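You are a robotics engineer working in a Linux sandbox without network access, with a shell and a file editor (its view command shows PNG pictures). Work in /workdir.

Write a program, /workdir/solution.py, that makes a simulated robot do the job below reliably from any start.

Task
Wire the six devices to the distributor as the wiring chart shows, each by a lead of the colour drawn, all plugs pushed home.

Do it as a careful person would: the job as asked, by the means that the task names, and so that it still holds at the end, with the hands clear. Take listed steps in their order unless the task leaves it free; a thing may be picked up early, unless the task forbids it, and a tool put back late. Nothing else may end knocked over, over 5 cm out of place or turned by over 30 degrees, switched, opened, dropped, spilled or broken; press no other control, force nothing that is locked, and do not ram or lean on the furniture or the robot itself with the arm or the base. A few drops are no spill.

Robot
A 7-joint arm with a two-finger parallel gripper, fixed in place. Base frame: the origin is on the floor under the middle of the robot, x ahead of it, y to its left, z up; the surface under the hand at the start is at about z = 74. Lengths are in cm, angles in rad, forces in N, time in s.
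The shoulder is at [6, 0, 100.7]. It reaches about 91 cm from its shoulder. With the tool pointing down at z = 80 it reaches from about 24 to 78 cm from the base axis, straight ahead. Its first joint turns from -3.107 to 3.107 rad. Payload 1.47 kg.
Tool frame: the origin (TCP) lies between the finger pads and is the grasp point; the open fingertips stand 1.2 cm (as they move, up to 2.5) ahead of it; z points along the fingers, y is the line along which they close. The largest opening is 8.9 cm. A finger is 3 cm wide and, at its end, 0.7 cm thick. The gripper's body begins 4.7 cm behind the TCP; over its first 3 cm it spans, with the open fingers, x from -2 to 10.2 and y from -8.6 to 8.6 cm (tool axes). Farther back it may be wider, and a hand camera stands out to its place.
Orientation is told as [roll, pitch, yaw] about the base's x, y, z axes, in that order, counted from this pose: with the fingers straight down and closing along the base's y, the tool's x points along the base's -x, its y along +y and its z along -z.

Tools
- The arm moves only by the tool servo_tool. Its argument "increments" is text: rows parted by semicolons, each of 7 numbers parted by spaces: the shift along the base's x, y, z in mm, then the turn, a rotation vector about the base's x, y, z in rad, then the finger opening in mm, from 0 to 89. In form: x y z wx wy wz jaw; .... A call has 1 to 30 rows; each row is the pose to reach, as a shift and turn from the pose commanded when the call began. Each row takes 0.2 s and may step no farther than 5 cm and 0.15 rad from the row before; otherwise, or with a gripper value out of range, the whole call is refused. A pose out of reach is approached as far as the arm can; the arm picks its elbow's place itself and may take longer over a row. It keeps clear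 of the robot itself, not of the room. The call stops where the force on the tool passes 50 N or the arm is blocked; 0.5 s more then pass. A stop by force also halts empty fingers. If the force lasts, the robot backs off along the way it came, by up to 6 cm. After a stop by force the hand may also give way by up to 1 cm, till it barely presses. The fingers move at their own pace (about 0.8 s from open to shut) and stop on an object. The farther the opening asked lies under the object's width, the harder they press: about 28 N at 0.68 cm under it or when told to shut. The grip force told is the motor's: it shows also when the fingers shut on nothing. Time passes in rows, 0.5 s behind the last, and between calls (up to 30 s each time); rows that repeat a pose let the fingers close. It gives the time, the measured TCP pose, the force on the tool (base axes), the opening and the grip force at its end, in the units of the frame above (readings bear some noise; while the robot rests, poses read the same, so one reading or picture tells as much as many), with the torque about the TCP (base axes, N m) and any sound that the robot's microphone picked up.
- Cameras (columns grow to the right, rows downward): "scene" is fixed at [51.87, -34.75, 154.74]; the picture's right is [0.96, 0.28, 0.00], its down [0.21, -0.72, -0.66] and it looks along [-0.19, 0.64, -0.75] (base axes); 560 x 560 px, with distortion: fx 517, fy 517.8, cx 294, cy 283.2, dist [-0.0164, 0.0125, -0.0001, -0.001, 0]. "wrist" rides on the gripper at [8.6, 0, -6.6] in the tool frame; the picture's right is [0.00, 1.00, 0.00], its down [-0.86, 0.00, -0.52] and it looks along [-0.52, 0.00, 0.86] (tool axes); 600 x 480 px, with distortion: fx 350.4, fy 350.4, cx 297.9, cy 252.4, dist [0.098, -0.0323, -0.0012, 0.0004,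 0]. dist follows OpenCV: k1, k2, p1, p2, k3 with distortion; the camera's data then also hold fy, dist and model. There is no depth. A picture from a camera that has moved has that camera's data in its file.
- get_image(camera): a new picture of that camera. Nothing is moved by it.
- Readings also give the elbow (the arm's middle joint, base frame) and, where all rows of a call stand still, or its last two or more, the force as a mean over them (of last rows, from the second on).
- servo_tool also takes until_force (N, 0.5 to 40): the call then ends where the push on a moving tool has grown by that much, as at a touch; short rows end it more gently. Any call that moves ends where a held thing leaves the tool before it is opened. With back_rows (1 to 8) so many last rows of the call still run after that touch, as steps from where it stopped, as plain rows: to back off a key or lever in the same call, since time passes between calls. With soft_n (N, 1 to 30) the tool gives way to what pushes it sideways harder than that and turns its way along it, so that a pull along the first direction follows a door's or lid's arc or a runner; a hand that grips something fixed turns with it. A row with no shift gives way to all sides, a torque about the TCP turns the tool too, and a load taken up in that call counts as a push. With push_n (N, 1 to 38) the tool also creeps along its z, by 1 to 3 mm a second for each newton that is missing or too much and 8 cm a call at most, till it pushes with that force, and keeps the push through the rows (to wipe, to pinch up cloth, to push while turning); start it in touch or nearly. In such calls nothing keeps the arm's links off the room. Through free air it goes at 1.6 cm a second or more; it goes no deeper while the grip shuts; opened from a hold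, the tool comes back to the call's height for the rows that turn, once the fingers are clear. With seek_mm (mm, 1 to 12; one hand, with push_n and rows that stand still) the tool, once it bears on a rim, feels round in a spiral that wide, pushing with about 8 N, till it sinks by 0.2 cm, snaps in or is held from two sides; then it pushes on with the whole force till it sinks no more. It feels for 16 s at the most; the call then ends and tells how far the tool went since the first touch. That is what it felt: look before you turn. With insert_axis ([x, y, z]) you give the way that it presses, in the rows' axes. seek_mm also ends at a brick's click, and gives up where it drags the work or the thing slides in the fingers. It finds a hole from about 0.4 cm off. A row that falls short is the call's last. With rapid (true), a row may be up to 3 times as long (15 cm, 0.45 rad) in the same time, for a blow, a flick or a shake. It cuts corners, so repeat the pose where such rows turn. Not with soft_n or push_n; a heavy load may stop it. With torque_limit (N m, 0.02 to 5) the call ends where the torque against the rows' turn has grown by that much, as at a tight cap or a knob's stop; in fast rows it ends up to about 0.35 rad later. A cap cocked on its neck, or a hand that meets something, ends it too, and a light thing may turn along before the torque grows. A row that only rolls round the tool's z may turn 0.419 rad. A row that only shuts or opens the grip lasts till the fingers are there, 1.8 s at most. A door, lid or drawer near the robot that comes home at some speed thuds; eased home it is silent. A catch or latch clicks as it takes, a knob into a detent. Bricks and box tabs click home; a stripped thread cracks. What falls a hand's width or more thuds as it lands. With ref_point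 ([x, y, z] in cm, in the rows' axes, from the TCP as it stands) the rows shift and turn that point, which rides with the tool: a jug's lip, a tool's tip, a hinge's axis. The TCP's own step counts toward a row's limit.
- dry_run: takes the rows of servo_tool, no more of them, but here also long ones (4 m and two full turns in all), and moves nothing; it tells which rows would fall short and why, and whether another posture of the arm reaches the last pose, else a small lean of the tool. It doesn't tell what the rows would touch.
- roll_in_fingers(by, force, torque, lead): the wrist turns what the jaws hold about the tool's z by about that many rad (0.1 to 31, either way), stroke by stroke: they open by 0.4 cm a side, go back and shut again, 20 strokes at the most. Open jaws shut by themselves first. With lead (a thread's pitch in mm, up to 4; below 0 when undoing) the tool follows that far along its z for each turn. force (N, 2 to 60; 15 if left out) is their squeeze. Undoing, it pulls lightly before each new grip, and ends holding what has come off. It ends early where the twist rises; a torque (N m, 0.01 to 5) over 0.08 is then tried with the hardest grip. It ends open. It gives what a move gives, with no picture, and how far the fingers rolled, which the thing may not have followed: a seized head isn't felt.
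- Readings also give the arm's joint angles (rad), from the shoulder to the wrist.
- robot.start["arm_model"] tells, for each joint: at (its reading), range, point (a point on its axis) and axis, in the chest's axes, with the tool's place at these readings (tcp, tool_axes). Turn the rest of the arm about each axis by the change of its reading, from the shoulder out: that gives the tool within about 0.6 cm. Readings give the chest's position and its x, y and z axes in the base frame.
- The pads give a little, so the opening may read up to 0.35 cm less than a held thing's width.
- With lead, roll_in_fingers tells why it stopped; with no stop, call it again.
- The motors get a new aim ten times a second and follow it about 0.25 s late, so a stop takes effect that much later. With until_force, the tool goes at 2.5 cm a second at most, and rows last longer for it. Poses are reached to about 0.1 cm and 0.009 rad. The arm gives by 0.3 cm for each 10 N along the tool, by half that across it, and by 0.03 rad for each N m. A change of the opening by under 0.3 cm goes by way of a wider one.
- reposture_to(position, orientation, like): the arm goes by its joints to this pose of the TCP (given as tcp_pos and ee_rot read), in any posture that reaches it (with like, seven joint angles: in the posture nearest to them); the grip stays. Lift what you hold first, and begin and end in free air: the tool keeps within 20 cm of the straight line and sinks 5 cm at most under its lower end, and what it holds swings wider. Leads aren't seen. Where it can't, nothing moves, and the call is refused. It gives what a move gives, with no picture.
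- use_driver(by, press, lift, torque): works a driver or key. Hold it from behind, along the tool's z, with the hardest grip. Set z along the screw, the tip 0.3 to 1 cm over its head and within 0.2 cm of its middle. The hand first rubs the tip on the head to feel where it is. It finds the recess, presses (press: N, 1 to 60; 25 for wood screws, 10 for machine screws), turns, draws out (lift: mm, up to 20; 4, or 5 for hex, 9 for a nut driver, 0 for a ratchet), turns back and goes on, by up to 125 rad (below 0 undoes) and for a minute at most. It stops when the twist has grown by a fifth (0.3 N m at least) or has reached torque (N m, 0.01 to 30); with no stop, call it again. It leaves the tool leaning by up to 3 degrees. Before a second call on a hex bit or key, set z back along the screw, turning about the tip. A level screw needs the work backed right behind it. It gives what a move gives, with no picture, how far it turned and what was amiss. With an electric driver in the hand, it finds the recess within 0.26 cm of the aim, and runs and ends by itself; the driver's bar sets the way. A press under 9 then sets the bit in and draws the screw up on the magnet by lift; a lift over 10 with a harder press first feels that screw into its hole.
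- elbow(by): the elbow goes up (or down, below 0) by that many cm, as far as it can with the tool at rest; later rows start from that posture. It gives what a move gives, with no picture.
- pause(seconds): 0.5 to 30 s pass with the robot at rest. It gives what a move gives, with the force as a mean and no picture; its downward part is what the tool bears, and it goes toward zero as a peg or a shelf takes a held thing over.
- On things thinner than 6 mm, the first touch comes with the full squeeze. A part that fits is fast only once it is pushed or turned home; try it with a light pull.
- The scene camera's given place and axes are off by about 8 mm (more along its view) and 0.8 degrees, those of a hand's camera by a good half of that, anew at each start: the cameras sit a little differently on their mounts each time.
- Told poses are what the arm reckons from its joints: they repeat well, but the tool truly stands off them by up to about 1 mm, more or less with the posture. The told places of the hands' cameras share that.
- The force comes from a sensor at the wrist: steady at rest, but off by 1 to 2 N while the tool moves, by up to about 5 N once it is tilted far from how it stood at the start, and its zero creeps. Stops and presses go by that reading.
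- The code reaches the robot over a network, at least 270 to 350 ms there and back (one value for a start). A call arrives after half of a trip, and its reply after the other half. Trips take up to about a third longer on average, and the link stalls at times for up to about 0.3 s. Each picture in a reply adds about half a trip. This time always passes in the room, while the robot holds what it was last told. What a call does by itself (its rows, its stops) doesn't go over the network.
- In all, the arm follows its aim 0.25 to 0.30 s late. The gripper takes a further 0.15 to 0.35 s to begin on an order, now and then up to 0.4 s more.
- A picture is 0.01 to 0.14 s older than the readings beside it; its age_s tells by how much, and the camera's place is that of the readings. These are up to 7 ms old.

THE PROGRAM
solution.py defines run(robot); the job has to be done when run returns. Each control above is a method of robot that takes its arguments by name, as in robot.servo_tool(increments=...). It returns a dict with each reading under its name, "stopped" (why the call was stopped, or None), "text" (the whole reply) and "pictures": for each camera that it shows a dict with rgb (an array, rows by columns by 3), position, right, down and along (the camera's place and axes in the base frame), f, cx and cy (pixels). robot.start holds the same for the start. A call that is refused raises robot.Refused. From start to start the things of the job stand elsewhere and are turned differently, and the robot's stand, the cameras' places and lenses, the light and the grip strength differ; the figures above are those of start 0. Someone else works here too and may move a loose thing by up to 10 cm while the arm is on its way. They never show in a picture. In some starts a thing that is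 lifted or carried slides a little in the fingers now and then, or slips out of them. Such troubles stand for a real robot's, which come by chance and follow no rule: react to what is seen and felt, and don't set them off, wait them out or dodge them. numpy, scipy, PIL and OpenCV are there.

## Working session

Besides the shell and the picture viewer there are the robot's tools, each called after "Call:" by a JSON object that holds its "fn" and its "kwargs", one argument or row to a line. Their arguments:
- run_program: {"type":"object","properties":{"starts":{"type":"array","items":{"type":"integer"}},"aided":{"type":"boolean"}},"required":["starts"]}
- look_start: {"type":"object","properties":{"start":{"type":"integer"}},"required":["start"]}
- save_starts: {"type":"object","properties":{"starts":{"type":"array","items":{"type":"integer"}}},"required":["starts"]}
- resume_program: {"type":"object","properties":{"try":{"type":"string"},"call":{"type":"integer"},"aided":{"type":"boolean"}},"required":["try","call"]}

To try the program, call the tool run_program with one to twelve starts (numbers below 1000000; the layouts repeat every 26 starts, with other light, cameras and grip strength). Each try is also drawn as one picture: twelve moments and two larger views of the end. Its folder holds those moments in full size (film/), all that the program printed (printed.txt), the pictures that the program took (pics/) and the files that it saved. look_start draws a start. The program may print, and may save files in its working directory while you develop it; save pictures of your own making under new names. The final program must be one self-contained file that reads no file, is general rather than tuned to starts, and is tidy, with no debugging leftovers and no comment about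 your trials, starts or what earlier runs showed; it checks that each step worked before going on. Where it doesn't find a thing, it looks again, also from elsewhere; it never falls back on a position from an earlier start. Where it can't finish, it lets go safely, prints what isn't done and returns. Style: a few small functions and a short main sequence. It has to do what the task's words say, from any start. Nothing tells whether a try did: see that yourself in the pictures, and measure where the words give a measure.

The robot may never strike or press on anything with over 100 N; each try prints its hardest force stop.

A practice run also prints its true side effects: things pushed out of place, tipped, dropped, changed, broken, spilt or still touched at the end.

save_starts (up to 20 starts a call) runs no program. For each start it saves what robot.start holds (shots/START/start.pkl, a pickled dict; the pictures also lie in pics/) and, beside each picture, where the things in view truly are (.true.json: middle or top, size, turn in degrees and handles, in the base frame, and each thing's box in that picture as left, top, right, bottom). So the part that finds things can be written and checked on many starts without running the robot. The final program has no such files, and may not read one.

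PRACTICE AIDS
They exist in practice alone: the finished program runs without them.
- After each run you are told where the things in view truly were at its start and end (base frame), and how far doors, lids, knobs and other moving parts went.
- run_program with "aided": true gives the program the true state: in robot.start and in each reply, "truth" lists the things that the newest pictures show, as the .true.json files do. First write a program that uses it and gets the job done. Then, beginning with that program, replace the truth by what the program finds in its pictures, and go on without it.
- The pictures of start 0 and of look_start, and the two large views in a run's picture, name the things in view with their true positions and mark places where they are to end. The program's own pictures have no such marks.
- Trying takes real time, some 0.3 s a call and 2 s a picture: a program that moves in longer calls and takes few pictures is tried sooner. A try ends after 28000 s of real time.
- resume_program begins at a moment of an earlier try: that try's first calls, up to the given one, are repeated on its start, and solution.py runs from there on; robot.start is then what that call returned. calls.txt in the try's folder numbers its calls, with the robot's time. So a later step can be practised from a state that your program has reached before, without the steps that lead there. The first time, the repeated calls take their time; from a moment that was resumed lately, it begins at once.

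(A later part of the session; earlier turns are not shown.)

View /workdir/tmp/m.jpg

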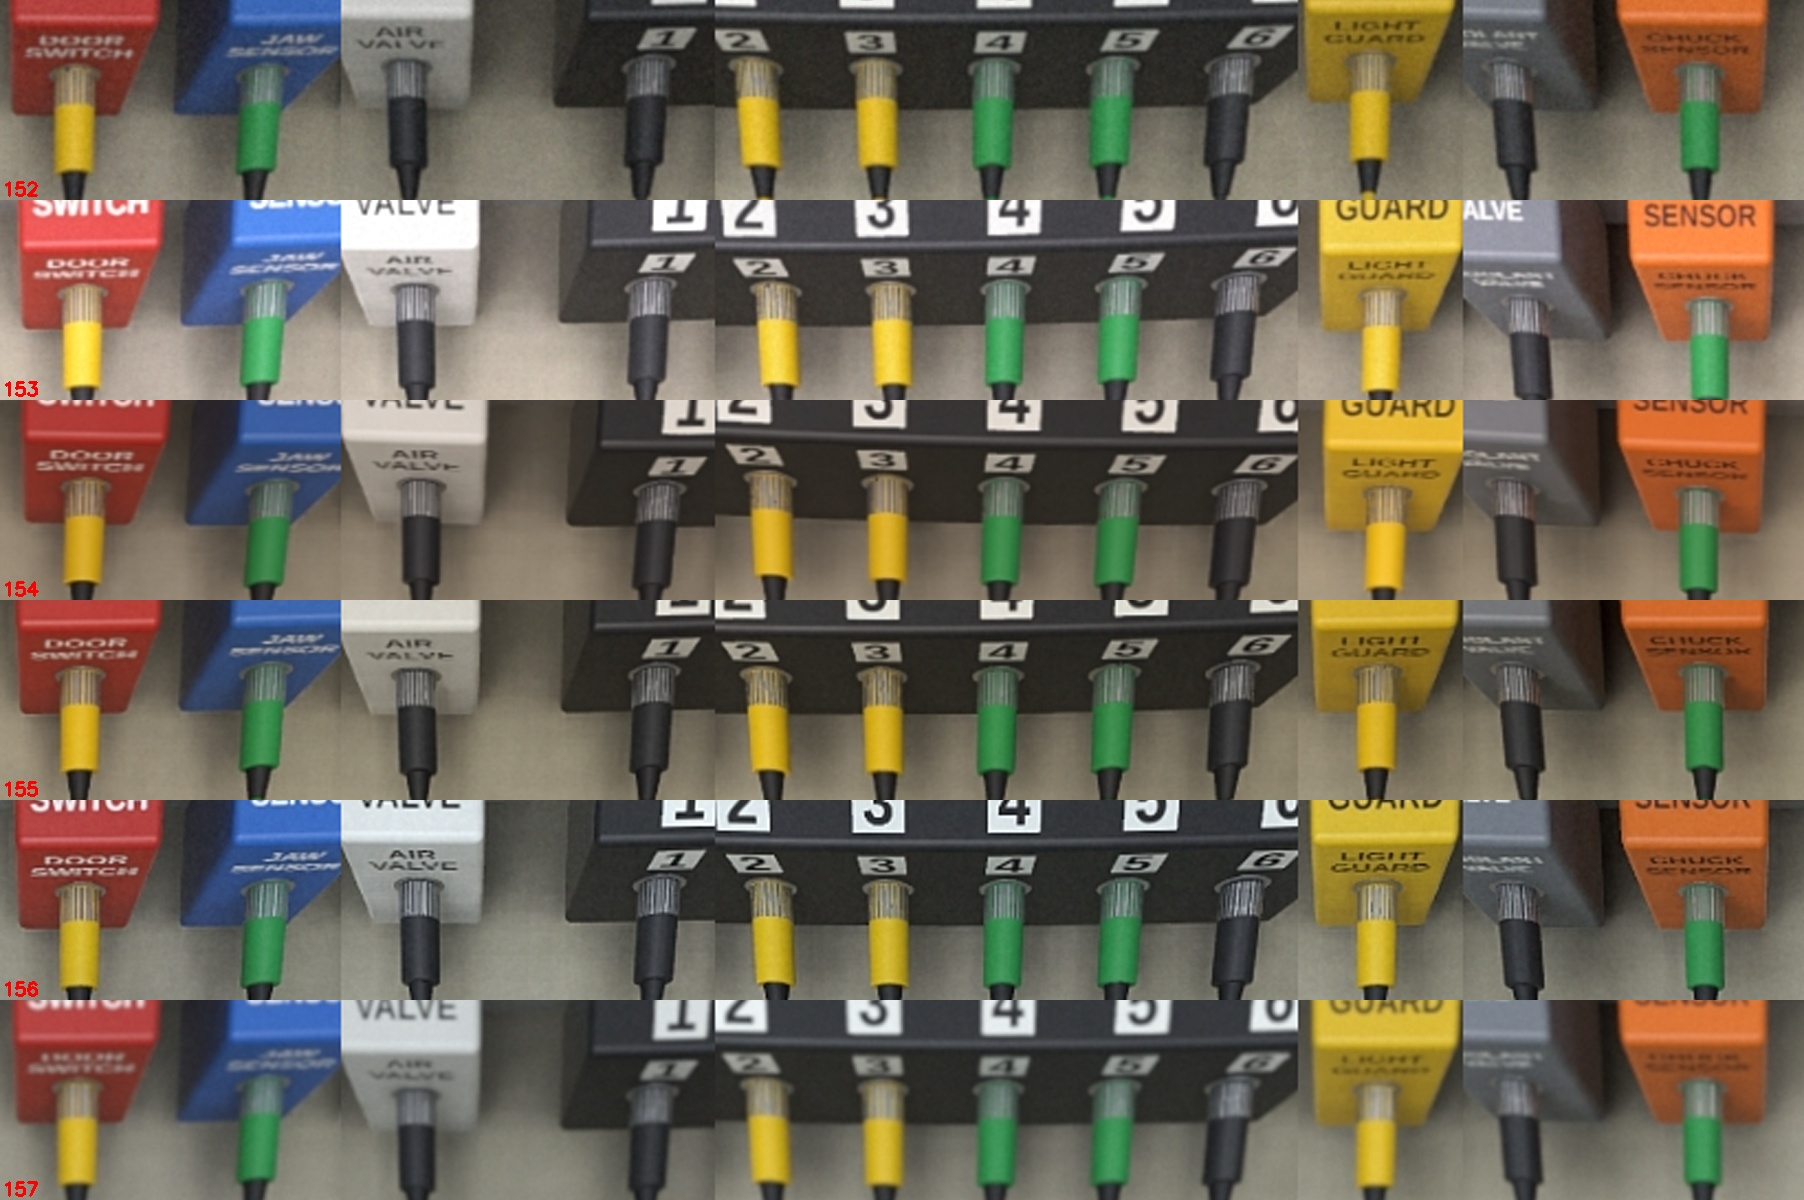

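View /workdir/tmp/n.jpg

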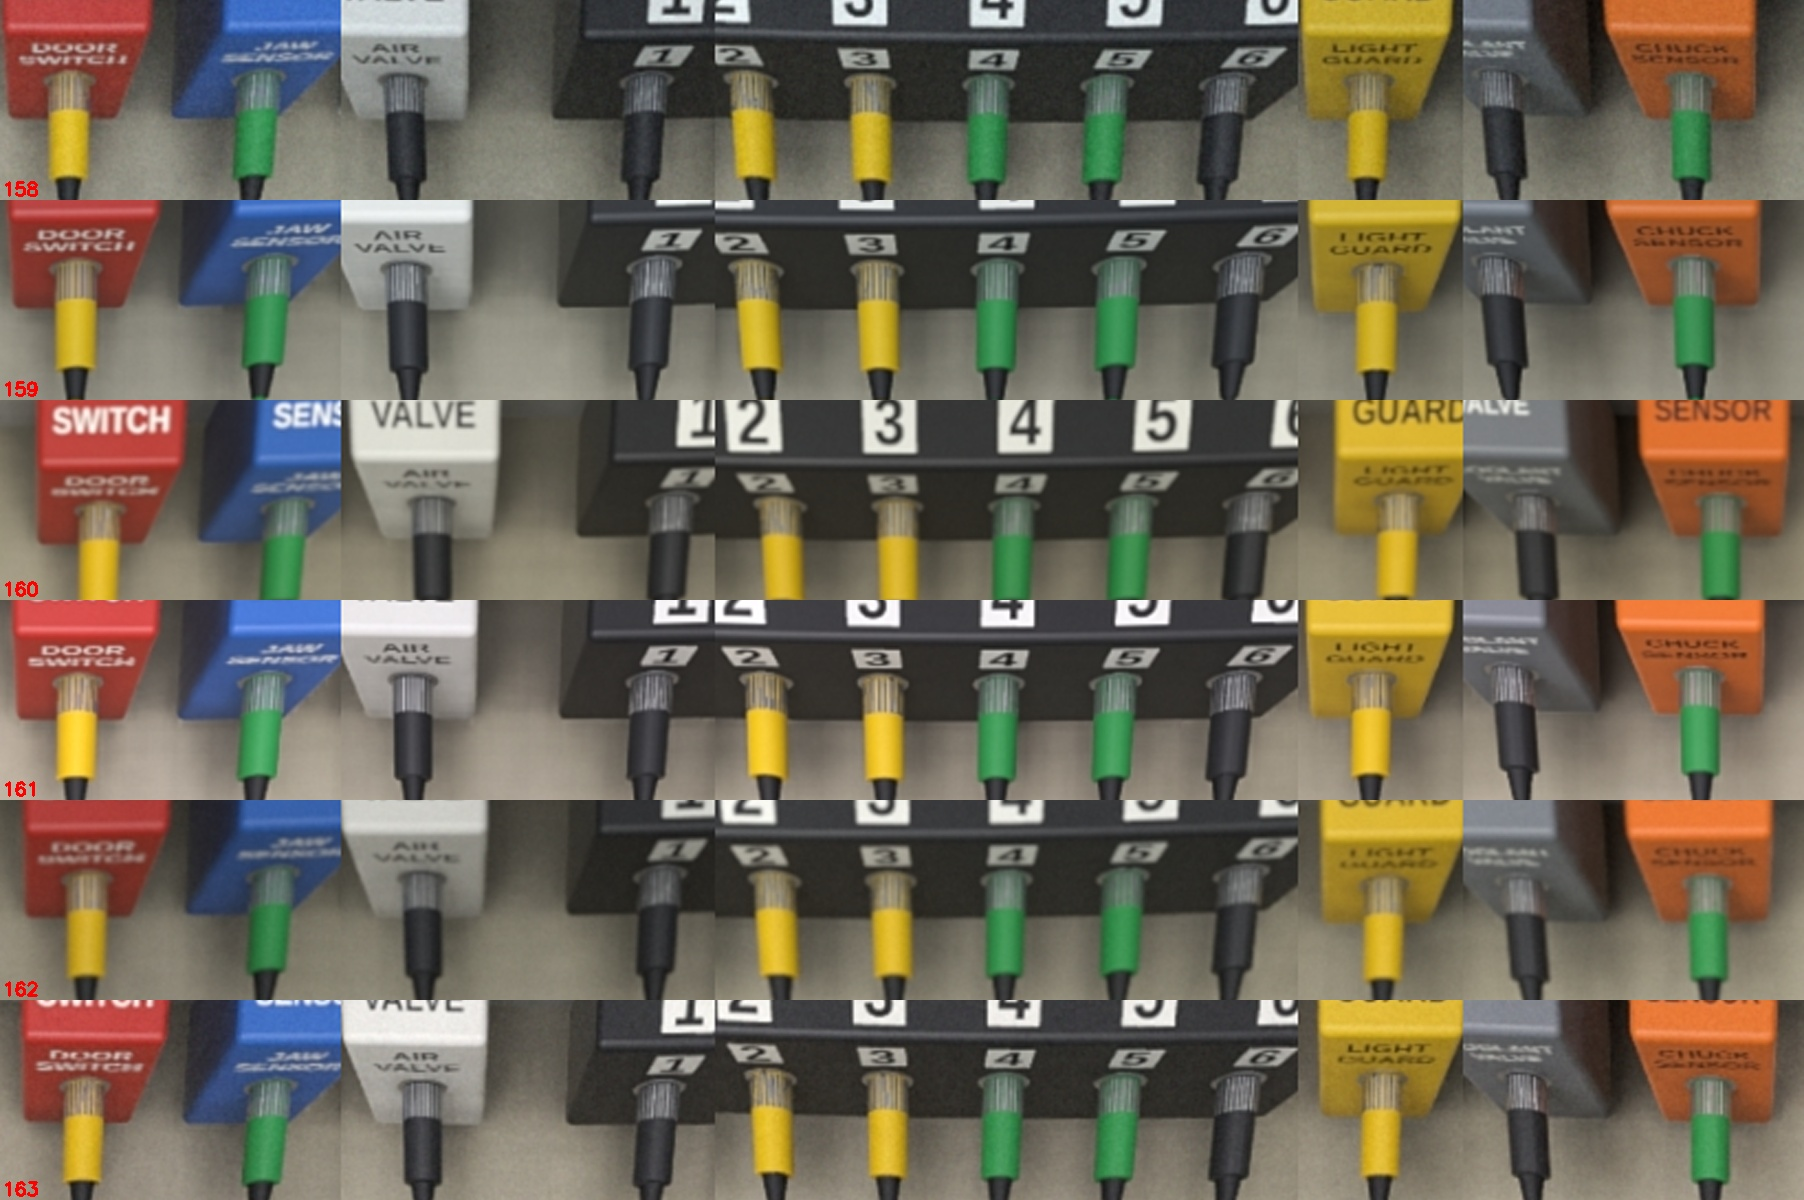

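```bash
cd /workdir && sed -n 1,420p solution.py
```

```text
"""Wire six devices to the distributor as the wiring chart shows.

Lengths are in cm. Work is done in the bench frame: its origin is on the bench under the middle
of the distributor's face, x points into the sockets, y to the left along the rail, z up.
"""
from collections import Counter
from dataclasses import dataclass, replace
from functools import cached_property
from itertools import combinations, permutations, product

import cv2
import numpy as np
from scipy.optimize import least_squares, linear_sum_assignment, minimize
from scipy.spatial.transform import Rotation

X, Y, Z = np.eye(3)
YELLOW, GREEN, BLACK = COLOURS = range(3)

# The rail, from left to right: three devices, the distributor's six ports, three devices.
SOCKETS = np.array([[0, y, 5.0] for y in (34, 27, 20, 11, 6.6, 2.2, -2.2, -6.6, -11, -20, -27, -34)])
DEVICES, PORTS = [0, 1, 2, 9, 10, 11], [3, 4, 5, 6, 7, 8]
RING_RADII = (0.5, 0.72, 1.0)
RAIL_TOP = 9.0
BENCH_Z, BENCH_FRONT = 74.0, -34.0

# The chart, from the middle of its foot: device tiles above, port numbers below, bent lines between.
CHART_LEAN, TILE_UP, BENDS_UP = 0.524, 22.9, (17.5, 9.4)
TILES_LEFT, NUMBERS_LEFT = np.arange(2.5, -3, -1) * 6.86, np.arange(2.5, -3, -1) * 5.04

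# A plug is a black nose, a knurled ring, a coloured body and a black sleeve on its cable.
PLUG_HALF, PLUG_RADIUS, NOSE = 2.75, 0.75, 1.1
NOSE_RADIUS, RING_LENGTH = 0.43, 1.14
PLUG_RIMS = ((2.62, NOSE_RADIUS, np.pi, 1.2), (1.6, NOSE_RADIUS, 0, 1.3),  # along, radius, middle and span of arc
             (1.55, 0.73, 1.9, 0.35), (1.55, 0.73, -1.9, 0.35), (1.485, 0.655, 0, 1.2), (0.32, 0.655, 0, 1.2))
CABLE_LENGTH, CABLE_RADIUS = 40.0, 0.23
CABLE_STEP = CABLE_LENGTH / 56

# The hand, in the tool frame.
CAMERA_AT = np.array([8.65, 0, -6.7])
FINGER_END, FINGER_HALF = 2.5, 1.5
WIDE, SHUT, FINGER_PLAY = 8.9, 0.0, 0.8
HOLDING_GAPS = {PLUG_RADIUS: (1.33, 1.67), CABLE_RADIUS: (0.2, 0.63)}
HAND = np.array([*product(np.arange(-2, 11.5, 0.5), (-5, 5), [-4.7]), *product((-2, 2), (-8.6, 8.6), [-4.7]),
                 *product((-1.5, 1.5), (-2, 2), (-2, 0, 2.5))])
HAND_LENGTH, WRIST_OFFSET, ARM_SPAN = 24.7, 7.6, (15.0, 63.0)
SHOVE = np.array([1.2, 0, 0.5])  # aimed upward, as the arm sags when it pushes ahead
CARRY_Z, TRAVEL_Z, HIGH_Z, CLEAR_Z = 8.5, 12.0, 18.0, 20.0
TOW_LIFT, STAND_OFF = 2.2, 2.4
MOST_STEPS = 70


class Failed(Exception):
    """The job cannot be finished."""


class Missed(Exception):
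    """A step did not work and may be tried again."""


def unit(v):
    return v / np.linalg.norm(v, axis=-1, keepdims=True)


def wrap(angle):
    return (angle + np.pi) % (2 * np.pi) - np.pi


def turned(heading, rise=0.0, roll=0.0):
    """Axes whose x points along the heading and rises, rolled about the level heading."""
    return Rotation.from_euler("ZXY", [heading, roll, -rise]).as_matrix()


def tool_axes(angles):
    """The tool's axes for (heading, tilt, lean): fingers down, camera towards the heading."""
    return turned(*angles) @ np.diag([1.0, -1.0, -1.0])


def grid(origin, rows, row_axis, columns, column_axis):
    return origin + rows[:, None, None] * row_axis + columns[None, :, None] * column_axis


# ---------------------------------------------------------------- camera and arm

class View:
    """A picture, placed in a frame (x, y, z, yaw) and corrected for the camera's mount."""

    def __init__(self, picture, frame, mount=np.zeros(6)):
        self.picture = picture
        self.rgb = picture["rgb"]
        told = np.stack([picture["right"], picture["down"], picture["along"]], axis=1)
        to_frame = turned(frame[3]).T
        self.position = to_frame @ (picture["position"] + told @ mount[:3] - frame[:3])
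        self.axes = to_frame @ told @ Rotation.from_rotvec(mount[3:]).as_matrix()

    @cached_property
    def masks(self):
        return lead_masks(self.rgb, 4.0 * self.picture["f"] / min(self.position[2], 38))

    @cached_property
    def shades(self):
        return cv2.GaussianBlur(np.sqrt(self.rgb / 255).astype(np.float32), (0, 0), 0.8)

    def project(self, points):
        lens = self.picture
        local = (points - self.position) @ self.axes
        x, y = np.moveaxis(local[..., :2] / np.maximum(local[..., 2:], 0.1), -1, 0)
        k1, k2, p1, p2, k3 = lens.get("dist", np.zeros(5))
        r2 = np.minimum(x * x + y * y, 1.5)
        gain = 1 + r2 * (k1 + r2 * (k2 + r2 * k3))
        u = x * gain + 2 * p1 * x * y + p2 * (r2 + 2 * x * x)
        v = y * gain + 2 * p2 * x * y + p1 * (r2 + 2 * y * y)
        return np.stack([lens["cx"] + lens["f"] * u, lens["cy"] + lens.get("fy", lens["f"]) * v], -1)

    def shows(self, points, margin=10):
        pixel = self.project(points)
        return ((pixel > margin) & (pixel < np.array(self.rgb.shape[1::-1]) - margin)).all(-1)

    def sample(self, image, points):
        """The values of an image of this view at a two-dimensional array of points."""
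        return cv2.remap(image, self.project(points).astype(np.float32), None, cv2.INTER_LINEAR)


class Arm:
    """The robot, driven and read in the bench frame."""

    def __init__(self, robot):
        self.robot = robot
        self.reading = robot.start
        self.frame = np.array([0, 0, BENCH_Z, 0])
        self.mount = np.zeros(6)
        self.jaw = WIDE
        self.sounds = ""
        self.base_shoulder = np.add(self.reading["chest position"], self.reading["arm_model"]["point"][1])
        self.aim_here(self.bearing - self.reading["joint angles"][6])

    def measured(self):
        turn = Rotation.from_euler("xyz", self.reading["ee_rot"]).as_matrix()
        return np.array(self.reading["tcp_pos"], float), turn @ np.diag([-1.0, 1.0, -1.0])

    def aim_here(self, near):
        """Take the measured pose for the commanded one, with its heading counted near a given one."""
        self.aim = self.measured()
        heading, lean, dip = Rotation.from_matrix(self.aim[1] * [1, -1, -1]).as_euler("ZXY")
        self.base_angles = np.array([near + wrap(heading - near), -dip, lean])

    def to_bench(self, point):
        return (point - self.frame[:3]) @ turned(self.frame[3])

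    @property
    def position(self):
        return self.to_bench(self.measured()[0])

    @property
    def angles(self):
        return self.base_angles - X * self.frame[3]

    @property
    def shoulder(self):
        return self.to_bench(self.base_shoulder)

    @property
    def bearing(self):
        x, y, _ = self.measured()[0] - self.base_shoulder
        return float(np.arctan2(y, x))

    @property
    def force(self):
        return np.array(self.reading["contact_force"]) @ turned(self.frame[3])

    @property
    def gap(self):
        return self.reading["finger_gap"]

    def note(self, reading, aim):
        """Take in a reply; tell whether the call ran to its end."""
        self.reading = reading
        self.sounds += " " + str(reading.get("heard", ""))
        arrived = not reading["stopped"] and np.linalg.norm(self.measured()[0] - aim[0]) < 1.0
        self.aim = aim if arrived else self.measured()
        return arrived

    def servo(self, poses, **options):
        rows = [[*(10 * (position - self.aim[0])),
                 *Rotation.from_matrix(axes @ self.aim[1].T).as_rotvec(), 10 * self.jaw]
                for position, axes in poses]
        text = "; ".join(" ".join(f"{value:.4f}" for value in row) for row in rows)
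        return self.note(self.robot.servo_tool(increments=text, **options), poses[-1])

    def move(self, position, angles=None, step=4.0, **options):
        """Go straight to a pose, by `step` a row; tell whether the tool got there."""
        start, first = self.aim[0], self.base_angles
        shift = self.frame[:3] + turned(self.frame[3]) @ position - start
        turn = np.zeros(3) if angles is None else angles - self.angles
        count = int(max(np.linalg.norm(shift) / step, np.abs(turn).sum() / 0.13)) + 1
        parts = np.arange(1, count + 1) / count
        for chunk in np.array_split(parts, (count + 21) // 22):
            if not self.servo([(start + t * shift, tool_axes(first + t * turn)) for t in chunk], **options):
                self.aim_here(first[0] + chunk.mean() * turn[0])
                return False
        self.base_angles = first + turn
        return True

    def shift(self, by, **options):
        return self.move(self.to_bench(self.aim[0]) + by, **options)

    def grip(self, opening):
        self.jaw = opening
        self.servo([self.aim] * 2)

    def unwind(self):
        """Go back to the plain elbow-up posture if the arm has drifted from it."""
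        joints = self.reading["joint angles"]
        if abs(joints[2]) < 0.6 and abs(joints[4]) < 1.0 and joints[5] > 0:
            return
        like = [self.bearing, 0, 0, 2, 0, 1, float(wrap(self.bearing - self.base_angles[0]))]
        try:
            self.note(self.robot.reposture_to(position=self.reading["tcp_pos"], like=like,
                                              orientation=self.reading["ee_rot"]), self.measured())
        except self.robot.Refused:
            self.note(self.robot.elbow(by=30), self.aim)

    def settle(self):
        """Come to rest, so that the next move makes up for what this pose is off by."""
        self.servo([self.aim])
        self.aim_here(self.base_angles[0])

    def picture(self):
        self.settle()
        return View(self.robot.get_image(camera="wrist")["pictures"]["wrist"], self.frame, self.mount)

    def look_from(self, eye, angles):
        self.move(eye - tool_axes(angles) @ CAMERA_AT, angles)
        return self.picture()


# ---------------------------------------------------------------- the rail

def vivid_masks(rgb):
    """Masks of what is red, orange, yellow, blue and dark."""
    hue, saturation, value = cv2.split(cv2.cvtColor(cv2.GaussianBlur(rgb, (0, 0), 1), cv2.COLOR_RGB2HSV))
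    hue = (hue + 20.0) % 180 - 20
    level = np.percentile(value, 70)
    vivid = (saturation > 120) & (value > 0.4 * level)
    masks = [vivid & (hue > low) & (hue <= high) for low, high in ((-10, 5), (5, 17), (17, 35), (98, 118))]
    return np.dstack(masks + [(value < 0.5 * level) & (saturation < 110)])


def spot_rail(view):
    """The bench frame to a few cm, from the scene camera: a dark box between coloured ones."""
    masks = cv2.GaussianBlur(vivid_masks(view.rgb).astype(np.float32), (0, 0), 1.5)
    colours, dark = masks[..., :4].copy(), masks[..., 4].copy()
    places = grid(BENCH_Z * Z, np.arange(-90.0, 90), X, np.arange(-90.0, 90), Y)
    places = places[(view.sample(dark, places + 5 * Z) > 0.3) & (np.hypot(*places.T[:2]).T < 90)]
    corners = np.array([[0.3, 1.5, 1], [0.3, -1.5, 1], [3.8, 1.5, RAIL_TOP], [3.8, -1.5, RAIL_TOP]])
    model = (SOCKETS[:, None] * Y + corners).reshape(-1, 3)
    best, frame = 2.5, None
    for yaw in np.arange(-np.pi, np.pi, 0.02):
        facing = places[places @ turned(yaw)[:, 0] > 35]
        if len(facing):
            points = facing[:, None] + model @ turned(yaw).T
            devices = view.sample(colours, points).reshape(-1, 12, 4, 4).mean(2)[:, DEVICES]
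            box = view.sample(dark, points).reshape(-1, 12, 4)[:, PORTS]
            score = devices.max(1).sum(1) + 2 * box.mean((1, 2))
            if score.max() > best:
                best, frame = score.max(), np.append(facing[score.argmax()], yaw)
    return frame


def find_ring(view, near):
    """The pixel at the middle of the socket's ring near a point of the rail's face, or None."""
    step, span, half = 0.05, 56, 24
    ticks = np.arange(-span, span + 1) * step
    patch = view.sample(view.rgb, grid(near, ticks, Z, ticks, Y)).astype(np.float32)
    patch = cv2.GaussianBlur(patch, (0, 0), 1)
    edges = ((cv2.Sobel(patch, -1, 1, 0) + 1j * cv2.Sobel(patch, -1, 0, 1)) ** 2).sum(2)
    edges /= np.sqrt(np.abs(edges)) + 1e-6
    offset = (ticks[None] + 1j * ticks[:, None])[span - half:span + half + 1, span - half:span + half + 1]
    rings = sum(np.exp(-0.5 * ((np.abs(offset) - radius) / 0.06) ** 2) for radius in RING_RADII)
    pair = [np.dstack([z.real, z.imag]).astype(np.float32)
            for z in (edges, rings * np.exp(2j * np.angle(offset)))]
    score = cv2.resize(cv2.matchTemplate(*pair, cv2.TM_CCORR_NORMED), None, fx=5, fy=5,
                       interpolation=cv2.INTER_CUBIC)
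    _, best, _, peak = cv2.minMaxLoc(score)
    y, z = ((np.array(peak) - 2) / 5 + half - span) * step
    return view.project(near + y * Y + z * Z) if best > 0.5 else None


def sight_sockets(view, shift=np.zeros(3)):
    """(picture, socket, pixel) for each socket found in a view."""
    found = [(view.picture, index, find_ring(view, place))
             for index, place in enumerate(SOCKETS + shift) if view.shows(place, 15)]
    return [sighting for sighting in found if sighting[2] is not None]


def fit_frame(arm, sightings, felt=None):
    """Fit the bench frame and the hand camera's mount to sockets; give the typical miss in pixels."""
    def misses(values):
        views = {id(picture): picture for picture, _, _ in sightings}
        views = {key: View(picture, values[:4], values[4:]) for key, picture in views.items()}
        pixels = [views[id(picture)].project(SOCKETS[index]) - pixel for picture, index, pixel in sightings]
        height = values[2:3] - BENCH_Z if felt is None else 100 * (values[2:3] - felt)
        return np.concatenate(pixels + [values[4:7], 60 * values[7:], height])

    fit = least_squares(misses, np.append(arm.frame, arm.mount), loss="soft_l1", x_scale="jac")
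    arm.frame, arm.mount = fit.x[:4], fit.x[4:]
    return np.median(np.abs(fit.fun))


def locate_rail(arm):
    """Find the sockets, and the camera's true mount, by looking at them from all round."""
    for attempt in range(4):
        frame = spot_rail(View(arm.robot.get_image(camera="scene")["pictures"]["scene"], np.zeros(4)))
        if frame is None:
            arm.move(arm.shoulder + turned(0.4 * (-1) ** attempt) @ unit(arm.position - arm.shoulder) * 32
                     + 15 * Z)
            continue
        arm.frame, arm.mount = frame, np.zeros(6)
        side = np.sign(arm.angles[0])
        view = arm.look_from([-20, 3 * attempt * (-1) ** attempt, 32 + attempt], [2.3 * side, 0, 0])
        sightings = max((sight_sockets(view, np.array([x, y, 0]))
                         for x, y in product((0, -1.5, 1.5, -3, 3, -5, 5), (0, -2, 2, -4, 4, -6, 6))), key=len)
        if len(sightings) < 5:
            continue
        fit_frame(arm, sightings)
        for eye, angles in (([-11, -4 * side, 24], [1.4 * side, 0.3, 0]),
                            ([-11, 26 * side, 27], [0, 0.5, 0]),
                            ([-11, 0, 30], [0, 0.45, 0]),
                            ([-16, 0, 26], [-2.3 * side, 0, 0]),
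                            ([-11, 4 * side, 24], [-1.4 * side, 0.3, 0]),
                            ([-11, -26 * side, 27], [0, 0.5, 0])):
            arm.unwind()
            sightings += sight_sockets(arm.look_from(eye, angles))
            miss = fit_frame(arm, sightings)
        if miss < 1.0 and len({index for _, index, _ in sightings}) >= 11:
            return sightings
    raise Failed("the rail with its sockets was not found")


# ---------------------------------------------------------------- the chart

def ramp(values, low, high):
    return np.clip((values - low) / (high - low), 0, 1)


def lead_masks(rgb, size):
    """How yellow, green and black each pixel is, against a pale ground, for things under `size` wide."""
    image = cv2.GaussianBlur(rgb.astype(np.float32), (0, 0), 0.7) + 1
    pale = image[(image.min(2) > 0.6 * image.max(2)) & (image[..., 0] > 0.5 * np.percentile(image, 85))]
    red, green, blue = cv2.split(image / np.median(unit(pale), axis=0))
    yellow = ramp((np.minimum(red, green) - blue) / red, 0.15, 0.45)
    leaf = ramp((green - np.maximum(red, blue)) / green, 0.08, 0.25)
    kernel = np.ones((int(size) | 1,) * 2, np.uint8)
    ground = cv2.morphologyEx(cv2.blur(np.minimum(red, blue), (7, 7)), cv2.MORPH_CLOSE, kernel)
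    black = ramp((2 * red - blue) / ground, 0.75, 0.3) * (1 - yellow) * (1 - leaf)
    return np.dstack([yellow, leaf, black]).astype(np.float32)


def chart_points(pose, left, up):
    """Points of a chart whose foot stands at (x, y, yaw)."""
    axes = turned(pose[2], -CHART_LEAN)
    return np.append(pose[:2], 0) + left[..., None] * axes[:, 1] + up[..., None] * axes[:, 2]


def chart_poses(view):
    """The places where the chart may stand, going by its vivid device tiles."""
    height, back = TILE_UP * np.cos(CHART_LEAN), TILE_UP * np.sin(CHART_LEAN)
    places = grid(height * Z, np.arange(12, 42, 0.1), X, np.arange(-40, 40, 0.1), Y)
    tiles = []
    for mask in cv2.split(view.sample(vivid_masks(view.rgb)[..., :4].astype(np.uint8), places)):
        outlines, _ = cv2.findContours(cv2.erode(mask, np.ones((3, 7))), cv2.RETR_EXTERNAL, cv2.CHAIN_APPROX_NONE)
        solid = [outline for outline in outlines if cv2.contourArea(outline) > 300]
        if solid:
            column, row = cv2.minAreaRect(np.concatenate(solid))[0]
            tiles.append(places[int(row), int(column)])
    if len(tiles) < 3:
        return []
    tiles = np.array(sorted(tiles, key=lambda tile: tile[1]))
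    yaw = -np.arctan(np.polyfit(tiles[:, 1], tiles[:, 0], 1)[0])
    return [np.append((tiles[1] - turned(yaw) @ [back + x, left + y, 0])[:2], yaw + turn)
            for left, x, y, turn in product(TILES_LEFT, *np.outer([0.3, 0.15, 0.012], [-2, -1, 0, 1, 2]))]


def follow_lines(view, masks, pose):
    """How well the chart's lines fit a pose, and the port and colour of each tile's line."""
    part = np.linspace(0, 1, 25)
    left = (TILES_LEFT[:, None, None] * (1 - part) + NUMBERS_LEFT[:, None] * part).reshape(36, -1)
    points = chart_points(pose, left, np.interp(part, [0, 1], BENDS_UP))
    cover = view.sample(masks, points).mean(1).reshape(6, 6, 3)
    tiles, ports = linear_sum_assignment(-cover.max(2))
    fits = cover.max(2)[tiles, ports]
    return (fits.mean() + fits.min()) / 2, pose, ports, cover[tiles, ports].argmax(1)


def match_devices(arm, view, pose, sightings):
    """For each tile of the chart, the socket of the device that has its colour."""
    def paint(source, points):
        return np.median(source.sample(source.rgb, points).reshape(-1, 3), axis=0)

    def relative(colours):
        colours = np.array(colours) + 1
        return np.c_[unit(colours), 0.3 * np.log(colours.sum(1) / colours.sum(1).mean())]

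    across, along = np.meshgrid(np.linspace(-1.8, 1.8, 9), [-2.6, -2.2, 2.2, 2.6])
    tiles = [paint(view, chart_points(pose, left + across, TILE_UP + along)) for left in TILES_LEFT]
    top = grid(RAIL_TOP * Z, np.linspace(0.4, 4, 9), X, np.linspace(-2, 2, 9), Y)
    views = [View(picture, arm.frame, arm.mount) for picture, _, _ in sightings]
    devices = []
    for socket in SOCKETS[DEVICES]:
        clear = [seen for seen in views if seen.shows(top + socket * Y, 3).all()]
        nearest = min(clear, key=lambda seen: abs(seen.position[1] - socket[1]), default=view)
        devices.append(paint(nearest, top + socket * Y))
    _, order = linear_sum_assignment(np.linalg.norm(relative(tiles)[:, None] - relative(devices), axis=2))
    return [DEVICES[index] for index in order]


def read_chart(arm, sightings):
    """The connections drawn, each as (colour, its two sockets from left to right)."""
    for x, y in ((-3, -2), (-5, 6), (-5, -10), (0, 14), (0, -18)):
        view = arm.look_from([x, y, 52], [0, 0.85, 0])
        masks = lead_masks(view.rgb, 31)
```

```bash
cd /workdir && sed -n 421,830p solution.py
```

```text
        readings = [follow_lines(view, masks, pose) for pose in chart_poses(view)]
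        fit, pose, ports, colours = max(readings, key=lambda reading: reading[0], default=[0] * 4)
        if fit > 0.55:
            devices = match_devices(arm, view, pose, sightings)
            return [(colour, sorted((device, PORTS[port]))) for colour, device, port in zip(colours, devices, ports)]
    raise Failed("the wiring chart could not be read")


# ---------------------------------------------------------------- plugs

@dataclass
class Plug:
    colour: int
    centre: np.ndarray
    heading: float
    rise: float = 0.0
    fit: float = 1.0
    socket: int = None
    bare: tuple = (-3.4, 3.2)  # the stretch of it that can be seen
    short: float = 0.0  # how far it is short of home, if it is in a socket

    @property
    def axes(self):
        return turned(self.heading, self.rise)

    @property
    def clear(self):
        return self.fit > 0.46

    def at(self, along):
        return self.centre + along * self.axes[:, 0]


def seated_plug(colour, socket):
    return Plug(colour, SOCKETS[socket] - (PLUG_HALF - NOSE) * X, 0.0, socket=socket, bare=(-3.4, -0.6))


def lying(plug):
    return replace(plug, centre=np.append(plug.centre[:2], PLUG_RADIUS), rise=0.0)


def plug_radius(along):
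    return np.interp(along, [-2.76, -2.75, -1.66, -1.65, 1.65, 1.66, 2.75, 2.76],
                     [0.22, 0.28, 0.5, PLUG_RADIUS, PLUG_RADIUS, 0.44, 0.44, -0.1])


def plug_pattern(colour, along, across):
    """Weights that sum the colour masks round a plug to 1, and those of anything else to less."""
    outside = np.abs(across) - plug_radius(along)
    inside = outside < 0
    own, black = np.eye(3)[colour], np.eye(3)[BLACK]
    parts = ((inside & (along > 1.65), 0.3 * black),
             (inside & (along > -1.65) & (along < 0.45) & (np.abs(across) > 0.3), 0.4 * own),
             (inside & (along > -2.75) & (along < -1.65), 0.2 * black),
             (inside & (along < -2.75), 0.1 * own),
             (inside & (along > 0.55) & (along < 1.55), -0.15 * black),
             (~inside & (along > 1.65) & (np.abs(across) < 0.8), -0.3 * np.maximum(own, black)),
             (~inside & (np.abs(along) < 1.65) & (outside < 0.35), -0.25 * own),
             (~inside & (along < -1.65) & (outside < 0.35), -0.2 * np.maximum(own, black)))
    within = (along > -3.4) & (along < 3.15)
    return sum((part & within)[..., None] * weight / (part & within).sum() for part, weight in parts)


def in_open_view(view, points):
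    """Whether points show in a hand picture, clear of the open fingers."""
    right, down = np.moveaxis(view.project(points) / view.rgb.shape[1::-1] - 0.5, -1, 0)
    return (np.maximum(np.abs(right), np.abs(down)) < 0.495) & ((down < 0.11) | (np.abs(right) < 0.2))


def plug_fit(view, plug):
    """How well a view shows a plug at a pose, up to 1."""
    axis = plug.axes[:, 0]
    side = unit(np.cross(view.position - plug.centre, axis))
    bulge = np.sqrt(np.maximum(plug_radius(ALONG).clip(0) ** 2 - ACROSS ** 2, 0))
    points = plug.centre + np.dstack([ALONG, ACROSS, bulge]) @ [axis, side, np.cross(axis, side)]
    match = view.sample(view.masks, points) * PATTERNS[plug.colour]
    return float(match[(ALONG > plug.bare[0]) & (ALONG < plug.bare[1])].sum())


def edge_fit(view, plug):
    """How sharply a close view from ahead and above shows the edges of a plug's nose and ring."""
    arc = np.linspace(-1, 1, 15)
    edges = [np.c_[along + 0 * arc, radius * np.sin(middle + span * arc), radius * np.cos(middle + span * arc)]
             for along, radius, middle, span in PLUG_RIMS]
    edges += [np.outer(2.2 + 0.4 * arc, X) + side * Y for side in (-NOSE_RADIUS, NOSE_RADIUS)]
    pixels = view.project(plug.centre + np.array(edges) @ plug.axes.T)
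    normals = unit(np.gradient(pixels, axis=1))[..., ::-1] * [1, -1]
    inner, outer = (cv2.remap(view.shades, (pixels + step * normals).astype(np.float32), None, cv2.INTER_LINEAR)
                    for step in (-1.2, 1.2))
    return np.sqrt(np.linalg.norm((inner - outer).mean(1), axis=1)).mean()


def refine(views, plug, free, fit=plug_fit):
    """The plug moved to its best fit; `free` are the steps allowed in (x, y, z, heading, rise)."""
    def moved(amounts):
        change = amounts @ free
        return replace(plug, centre=plug.centre + change[:3], heading=plug.heading + change[3],
                       rise=plug.rise + change[4])

    def misfit(amounts):
        guess = moved(amounts)
        sunk = max(0.5 - guess.centre[2] + 1.65 * abs(guess.rise), 0)
        return sunk + guess.rise ** 4 - np.mean([fit(view, guess) for view in views])

    start = np.vstack([np.zeros(len(free)), np.eye(len(free))])
    best = minimize(misfit, start[0], method="Nelder-Mead",
                    options=dict(initial_simplex=start, xatol=0.05, fatol=0.002))
    return replace(moved(best.x), fit=-best.fun)


def plug_in_view(view, plug):
    return in_open_view(view, np.array([plug.at(along) for along in plug.bare])).all()


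def find_plugs(view, strip):
    """The plugs that lie on a strip of the bench, between two values of y."""
    step = 0.2
    places = grid(PLUG_RADIUS * Z, np.arange(BENCH_FRONT - 1, 2, step), X,
                  np.arange(strip[0] - 3, strip[1] + 3, step), Y)
    visible = in_open_view(view, places) & (places[..., 0] < 0)
    masks = cv2.split(view.sample(view.masks, places) * visible[..., None])
    wanted = (places[..., 1] > strip[0]) & (places[..., 1] < strip[1]) & (places[..., 0] > BENCH_FRONT + 2)
    ticks = np.arange(-18, 19) * step
    headings = np.arange(-np.pi, np.pi, np.pi / 20)
    plugs = []
    for colour in COLOURS:
        scores = []
        for heading in headings:
            along, across, _ = np.moveaxis(grid(0, ticks, X, ticks, Y) @ turned(heading), -1, 0)
            pattern = plug_pattern(colour, along, across)
            scores.append(sum(cv2.filter2D(masks[c], -1, pattern[..., c]) for c in {colour, BLACK}))
        best, turn = np.max(scores, axis=0), np.argmax(scores, axis=0)
        peaks = (best > 0.33) & (best == cv2.dilate(best, np.ones((9, 9)))) & wanted
        plugs += [refine([view], Plug(colour, place, heading), LYING)
                  for place, heading in zip(places[peaks], headings[turn[peaks]])]
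    return [plug for plug in plugs if plug_in_view(view, plug) and plug.at(PLUG_HALF)[0] < 0.6]


def distinct(plugs):
    """The plugs by falling fit, without those that stand in a better one's place."""
    kept = []
    for plug in sorted(plugs, key=lambda plug: -plug.fit):
        if not any((np.abs((plug.centre - other.centre) @ other.axes) < [3.8, 1.0, 2.5]).all() for other in kept):
            kept.append(plug)
    return kept


ALONG, ACROSS = np.meshgrid(np.arange(-3.375, 3.15, 0.05), np.arange(-1.075, 1.1, 0.05))
PATTERNS = [plug_pattern(colour, ALONG, ACROSS) for colour in COLOURS]
ANYHOW = np.diag([0.15, 0.15, 0.15, 0.06, 0.06])
LYING, SEATED, HELD = ANYHOW[[0, 1, 3]], ANYHOW[[0, 1]], ANYHOW[[0, 1, 2, 4]] / 2


# ---------------------------------------------------------------- leads

@dataclass
class Lead:
    ends: tuple
    cable: np.ndarray  # points from the first end to the second
    doubt: float = 0.0
    shows: np.ndarray = None  # how well the cable shows round each point

    @property
    def finished(self):
        return all(end.socket is not None for end in self.ends)


def cable_cover(views, colour, points):
    """How well the views agree that a cable of a colour passes through each point."""
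    seen = np.array([in_open_view(view, points) for view in views])
    cover = np.array([view.sample(view.masks, points[None])[0, :, colour] for view in views])
    return ((cover * seen).sum(0) + 0.03) / (seen.sum(0) + 0.1)


def trace_cable(views, plug, length):
    """The likeliest paths of a length of cable from a plug, and their costs, by a beam search."""
    beam = 600
    bends = np.array(list(product((0, -0.1, 0.1, -0.25, 0.25, -0.55, 0.55), (0, -0.15, 0.15))))
    paths, cost = plug.at(-PLUG_HALF)[None, None], np.zeros(1)
    angles = np.array([[plug.heading + np.pi, -plug.rise]])
    for _ in range(round(length / CABLE_STEP)):
        parent = np.repeat(np.arange(len(paths)), len(bends))
        angles = (angles[:, None] + bends).reshape(-1, 2)
        (ahead, level), (left, up) = np.cos(angles.T), np.sin(angles.T)
        points = paths[parent, -1] + np.c_[ahead * level, left * level, up] * CABLE_STEP
        landed = points[:, 2] < CABLE_RADIUS
        points[landed, 2], angles[landed, 1] = CABLE_RADIUS, 0
        cost = (cost[:, None] + 2 * (bends ** 2).sum(1)).ravel()
        cost += 1 - cable_cover(views, plug.colour, points) + 0.01 * points[:, 2] + ramp(points[:, 2], 6, 12)
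        order = np.argsort(cost)
        cells = np.round(np.c_[points, angles] / [0.4, 0.4, 0.8, 0.25, 0.3]) @ 512.0 ** np.arange(5)
        kept = order[np.sort(np.unique(cells[order], return_index=True)[1])[:beam]]
        paths = np.hstack([paths[parent[kept]], points[kept, None]])
        retraced = np.linalg.norm((paths[:, :-6] - paths[:, -1:]) * [1, 1, 0.4], axis=2) < 0.7
        angles, cost = angles[kept], cost[kept] + 0.6 * retraced.any(1)
    return paths, cost


def join_halves(first, second):
    """The best cable that two traced halves make, and its cost."""
    (paths, costs), (others, other_costs) = first, second
    ways, other_ways = (unit(half[:, -1] - half[:, -2]) for half in (paths, others))
    miss = np.linalg.norm((paths[:, None, -1] - others[:, -1]) * [1, 1, 0.3], axis=2)
    total = costs[:, None] + other_costs + 3 * miss + 10 * (1 + ways @ other_ways.T)
    a, b = np.unravel_index(total.argmin(), total.shape)
    return np.vstack([paths[a], others[b, ::-1]]), total.min()


def pair_up(views, plugs):
    """The two leads that best account for the plugs of one colour, each with a clearly seen plug."""
    halves = [trace_cable(views, plug, CABLE_LENGTH / 2) for plug in plugs]
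    leads = {(a, b): Lead((plugs[a], plugs[b]), *join_halves(halves[a], halves[b]))
             for a, b in combinations(range(len(plugs)), 2) if plugs[a].clear or plugs[b].clear}
    likely = [ends for ends, lead in leads.items() if lead.doubt < 45 or min(end.fit for end in lead.ends) > 0.6]
    pairs = [[leads[first], leads[second]] for first, second in combinations(likely, 2) if not {*first} & {*second}]
    return min(pairs, default=[],
               key=lambda pair: sum(lead.doubt / 2 - 20 * end.fit for lead in pair for end in lead.ends))


def showing(views, plug):
    return [view for view in views if plug_in_view(view, plug)]


def shortfall(views, socket):
    """How far the plug in a socket is short of home, going by the rear edge of its ring."""
    view = min(views, key=lambda view: abs(view.position[1] - SOCKETS[socket, 1]))
    _, left, up = view.position - SOCKETS[socket]
    arc = np.arctan2(left, up) + np.linspace(-0.7, 0.7, 15)
    edge = SOCKETS[socket] - RING_LENGTH * X + 0.72 * np.c_[0 * arc, np.sin(arc), np.cos(arc)]
    shorts = np.arange(-0.35, 0.85, 0.01)
    shades = cv2.blur(view.sample(view.shades, edge - shorts[:, None, None] * X), (1, 11)).mean(1)
    return shorts[12:-12][np.linalg.norm(shades[24:] - shades[:-24], axis=1).argmax()]


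def socketed_plugs(views, wiring):
    """The plugs that are seen in their sockets, each as deep as it sits."""
    wanted = [seated_plug(colour, socket) for colour, sockets in wiring for socket in sockets]
    found = [refine(showing(views, plug) or views, plug, SEATED) for plug in wanted]
    return [replace(plug, fit=1.0, short=shortfall(views, plug.socket)) for plug, place in zip(found, wanted)
            if plug.fit > 0.25 and (np.abs(plug.centre - place.centre) < [NOSE, 0.55, 0.3]).all()]


def loose_plugs(views):
    """Whatever looks like a plug on the bench, in all views or in one."""
    spotted = distinct(plug for view in views for plug in find_plugs(view, view.position[1] + [-19, 19]))
    placed = [refine(some, plug, ANYHOW if len(some) > 1 else LYING)
              for plug in spotted for some in [showing(views, plug)]]
    return [replace(plug, fit=max(plug.fit, first.fit - 0.06)) for plug, first in zip(placed, spotted)]


def far_plug(views, plug):
    """Where the other plug of a lead has to be, going by its cable alone."""
    paths, costs = trace_cable(views, plug, CABLE_LENGTH + PLUG_HALF)
    path = paths[np.argmin(costs + 0.1 * paths[:, -1, 2])]
    ahead, left, _ = path[-1] - path[-5]
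    return Plug(plug.colour, path[-1], np.arctan2(left, ahead), fit=0.0)


def find_leads(views, plugs):
    """The two leads of some plugs of one colour; plugs that show poorly or not at all are found by their cables."""
    clear = [plug for plug in plugs if plug.clear]
    leads = pair_up(views, clear[:6])
    if not leads:
        guesses = [far_plug(views, plug) for plug in clear[:4]]
        leads = pair_up(views, distinct(plugs[:20] + [plug for plug in guesses if plug.centre[0] > BENCH_FRONT]))
    for lead in leads:
        lead.shows = np.min([cable_cover(views, plugs[0].colour, lead.cable + part * np.gradient(lead.cable, axis=0))
                             for part in np.linspace(-1, 1, 13)], axis=0)
    return leads


def survey(arm, wiring):
    """Look over the bench and find the six leads."""
    for x, z, tilt, count in ((-10, 38, 0.32, 5), (-15, 35, 0.45, 6), (-6, 35, 0.25, 7), (-12, 42, 0.35, 6)):
        arm.jaw = WIDE
        arm.unwind()
        first = np.copysign(36, arm.position[1])
        views = [arm.look_from([x, y, z], [0, tilt, 0]) for y in np.linspace(first, -first, count)]
        arm.unwind()
        plugs = distinct(socketed_plugs(views, wiring) + loose_plugs(views))
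        leads = [lead for colour in COLOURS
                 for lead in find_leads(views, [plug for plug in plugs if plug.colour == colour])]
        if len(leads) == len(wiring):
            return leads
    raise Failed("not all leads could be made out")


# ---------------------------------------------------------------- handling

@dataclass
class Grip:
    """How the tool stands to a plug: tilted and leaning, with the TCP offset from the plug's centre."""
    tilt: float
    lean: float
    offset: np.ndarray

    def pose(self, plug):
        return (plug.centre + turned(plug.heading, plug.rise, self.lean) @ self.offset,
                np.array([plug.heading, plug.rise + self.tilt, self.lean]))


def possible(arm, tcp, angles):
    """Whether the arm reaches a pose with its hand clear of the rail."""
    axes = tool_axes(angles)
    wrist = (tcp - arm.shoulder) @ axes - HAND_LENGTH * Z
    x, _, z = (tcp + HAND @ axes.T).T
    return (ARM_SPAN[0] < np.hypot(np.hypot(*wrist[:2]) - WRIST_OFFSET, wrist[2]) < ARM_SPAN[1]
            and ((x < -0.3) | (z > RAIL_TOP + 0.4)).all())


def choose_grip(arm, places, depth=PLUG_RADIUS - 0.12):
    """The most upright grip that serves at all places, with the fingertips `depth` under the axis, or None."""
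    for tilt, lean in sorted(product(np.arange(0.1, 0.42, 0.05), (0, -0.1, 0.1, -0.2, 0.2)),
                             key=lambda pair: pair[0] + 2 * abs(pair[1])):
        ahead = FINGER_END * np.sin(tilt) + FINGER_HALF * np.cos(tilt)
        below = FINGER_END * np.cos(tilt) + FINGER_HALF * np.sin(tilt) + 1.6 * abs(lean)
        grip = Grip(tilt, lean, np.array([PLUG_HALF - NOSE - 0.5 - ahead, 0, below - depth]))
        if all(possible(arm, *grip.pose(place)) for place in places):
            return grip
    return None


def grip_for(arm, places):
    grip = choose_grip(arm, places)
    if grip is None:
        raise Missed("the plug cannot be reached")
    return grip


def grip_on(arm, plug, tilt, lean):
    """The grip that the tool, where it stands, has on a plug."""
    return Grip(tilt, lean, (arm.position - plug.centre) @ turned(plug.heading, plug.rise, lean) * [1, 0, 1])


def holding(arm, radius=PLUG_RADIUS):
    least, most = HOLDING_GAPS[radius]
    return least < arm.gap < most


def set_down(arm):
    """Lower what the fingers still hold, till it touches."""
    height = arm.position[2] - FINGER_END - 0.3
    if arm.jaw == SHUT and arm.gap > 0.2 and height > 0:
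        arm.shift(-height * Z, step=0.3, until_force=4)


def let_go(arm):
    """Open the fingers a little and rise clear of the leads, slackening any that hangs on them."""
    if arm.jaw == SHUT:
        arm.grip(min(arm.gap + FINGER_PLAY, WIDE))
    for _ in range(10):
        arm.shift(max(CLEAR_Z - arm.position[2], 0) * Z, step=1.5, until_force=5)
        if arm.position[2] > CLEAR_Z - 1.5:
            return
        if arm.position[0] < -8 and possible(arm, arm.position + 2.5 * X, arm.angles):
            arm.shift(2.5 * X, step=0.3, until_force=5)


def feel_bench(arm, leads):
    """The bench's height in the base frame, by a light touch on a free spot."""
    things = outline(leads)[:, :3]
    spots = np.array(list(product(np.arange(-25, -13), np.arange(-30, 31), [0])))
    spot = max(spots, key=lambda spot: min(np.linalg.norm(things - spot, axis=1).min(), 4.5) - abs(spot[1]) / 100)
    arm.jaw = 2 * PLUG_RADIUS
    arm.move(spot + TRAVEL_Z * Z, np.zeros(3))
    arm.move(spot + (FINGER_END + 0.9) * Z, step=2.0)
    if arm.shift(-1.8 * Z, step=0.07, until_force=4):
        raise Failed("the bench is not where it was seen")
    height = arm.frame[2] + arm.position[2] - FINGER_END
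    let_go(arm)
    return height


def near_views(arm, place, grip):
    return [arm.look_from(place.centre * [1, 1, 0] + turned(place.heading) @ [2.5, side, 20.5],
                          [place.heading, max(grip.tilt, 0.15), grip.lean]) for side in (-4, 4)]


def look_at_plug(arm, plug, grip):
    """The plug's exact pose."""
    views = near_views(arm, plug, grip)
    seen = refine(views, plug, ANYHOW)
    if seen.fit < 0.45 or np.linalg.norm(seen.centre - plug.centre) > 0.8:
        raise Missed("the plug is no longer where it was seen")
    if seen.centre[2] < PLUG_RADIUS + 0.15 and abs(seen.rise) < 0.07:
        return refine(views, lying(seen), LYING)
    return seen


def look_at_cable(arm, place, grip):
    """The exact place of a short stretch of cable."""
    views = near_views(arm, place, grip)
    along, across, _ = place.axes.T
    stretch = grid(0, np.linspace(-1.2, 1.2, 7), along, np.linspace(-0.2, 0.2, 3), across).reshape(-1, 1, 3)
    spots = grid(place.centre * [1, 1, 0], np.arange(-1.5, 1.6, 0.1), across, np.arange(0.25, 4, 0.2), Z).reshape(-1, 3)
    cover = np.mean([cable_cover(views, place.colour, points) for points in spots + stretch], axis=0)
    best = np.argmax(cover - np.abs(spots - place.centre) @ [0.1, 0.1, 0.03])
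    if cover[best] < 0.45:
        raise Missed("the cable is no longer where it was seen")
    return replace(place, centre=spots[best])


def take_hold(arm, place, grip, radius, depth_allowed):
    """Lower the fingers round a plug or cable and shut them; give the grip as it turned out."""
    tcp, angles = grip.pose(place)
    arm.jaw = 2 * radius + FINGER_PLAY
    arm.move(np.append(tcp[:2], TRAVEL_Z), angles)
    arm.grip(arm.jaw)
    if arm.move(tcp + 1.8 * Z, step=0.5, until_force=6):
        arm.settle()
```

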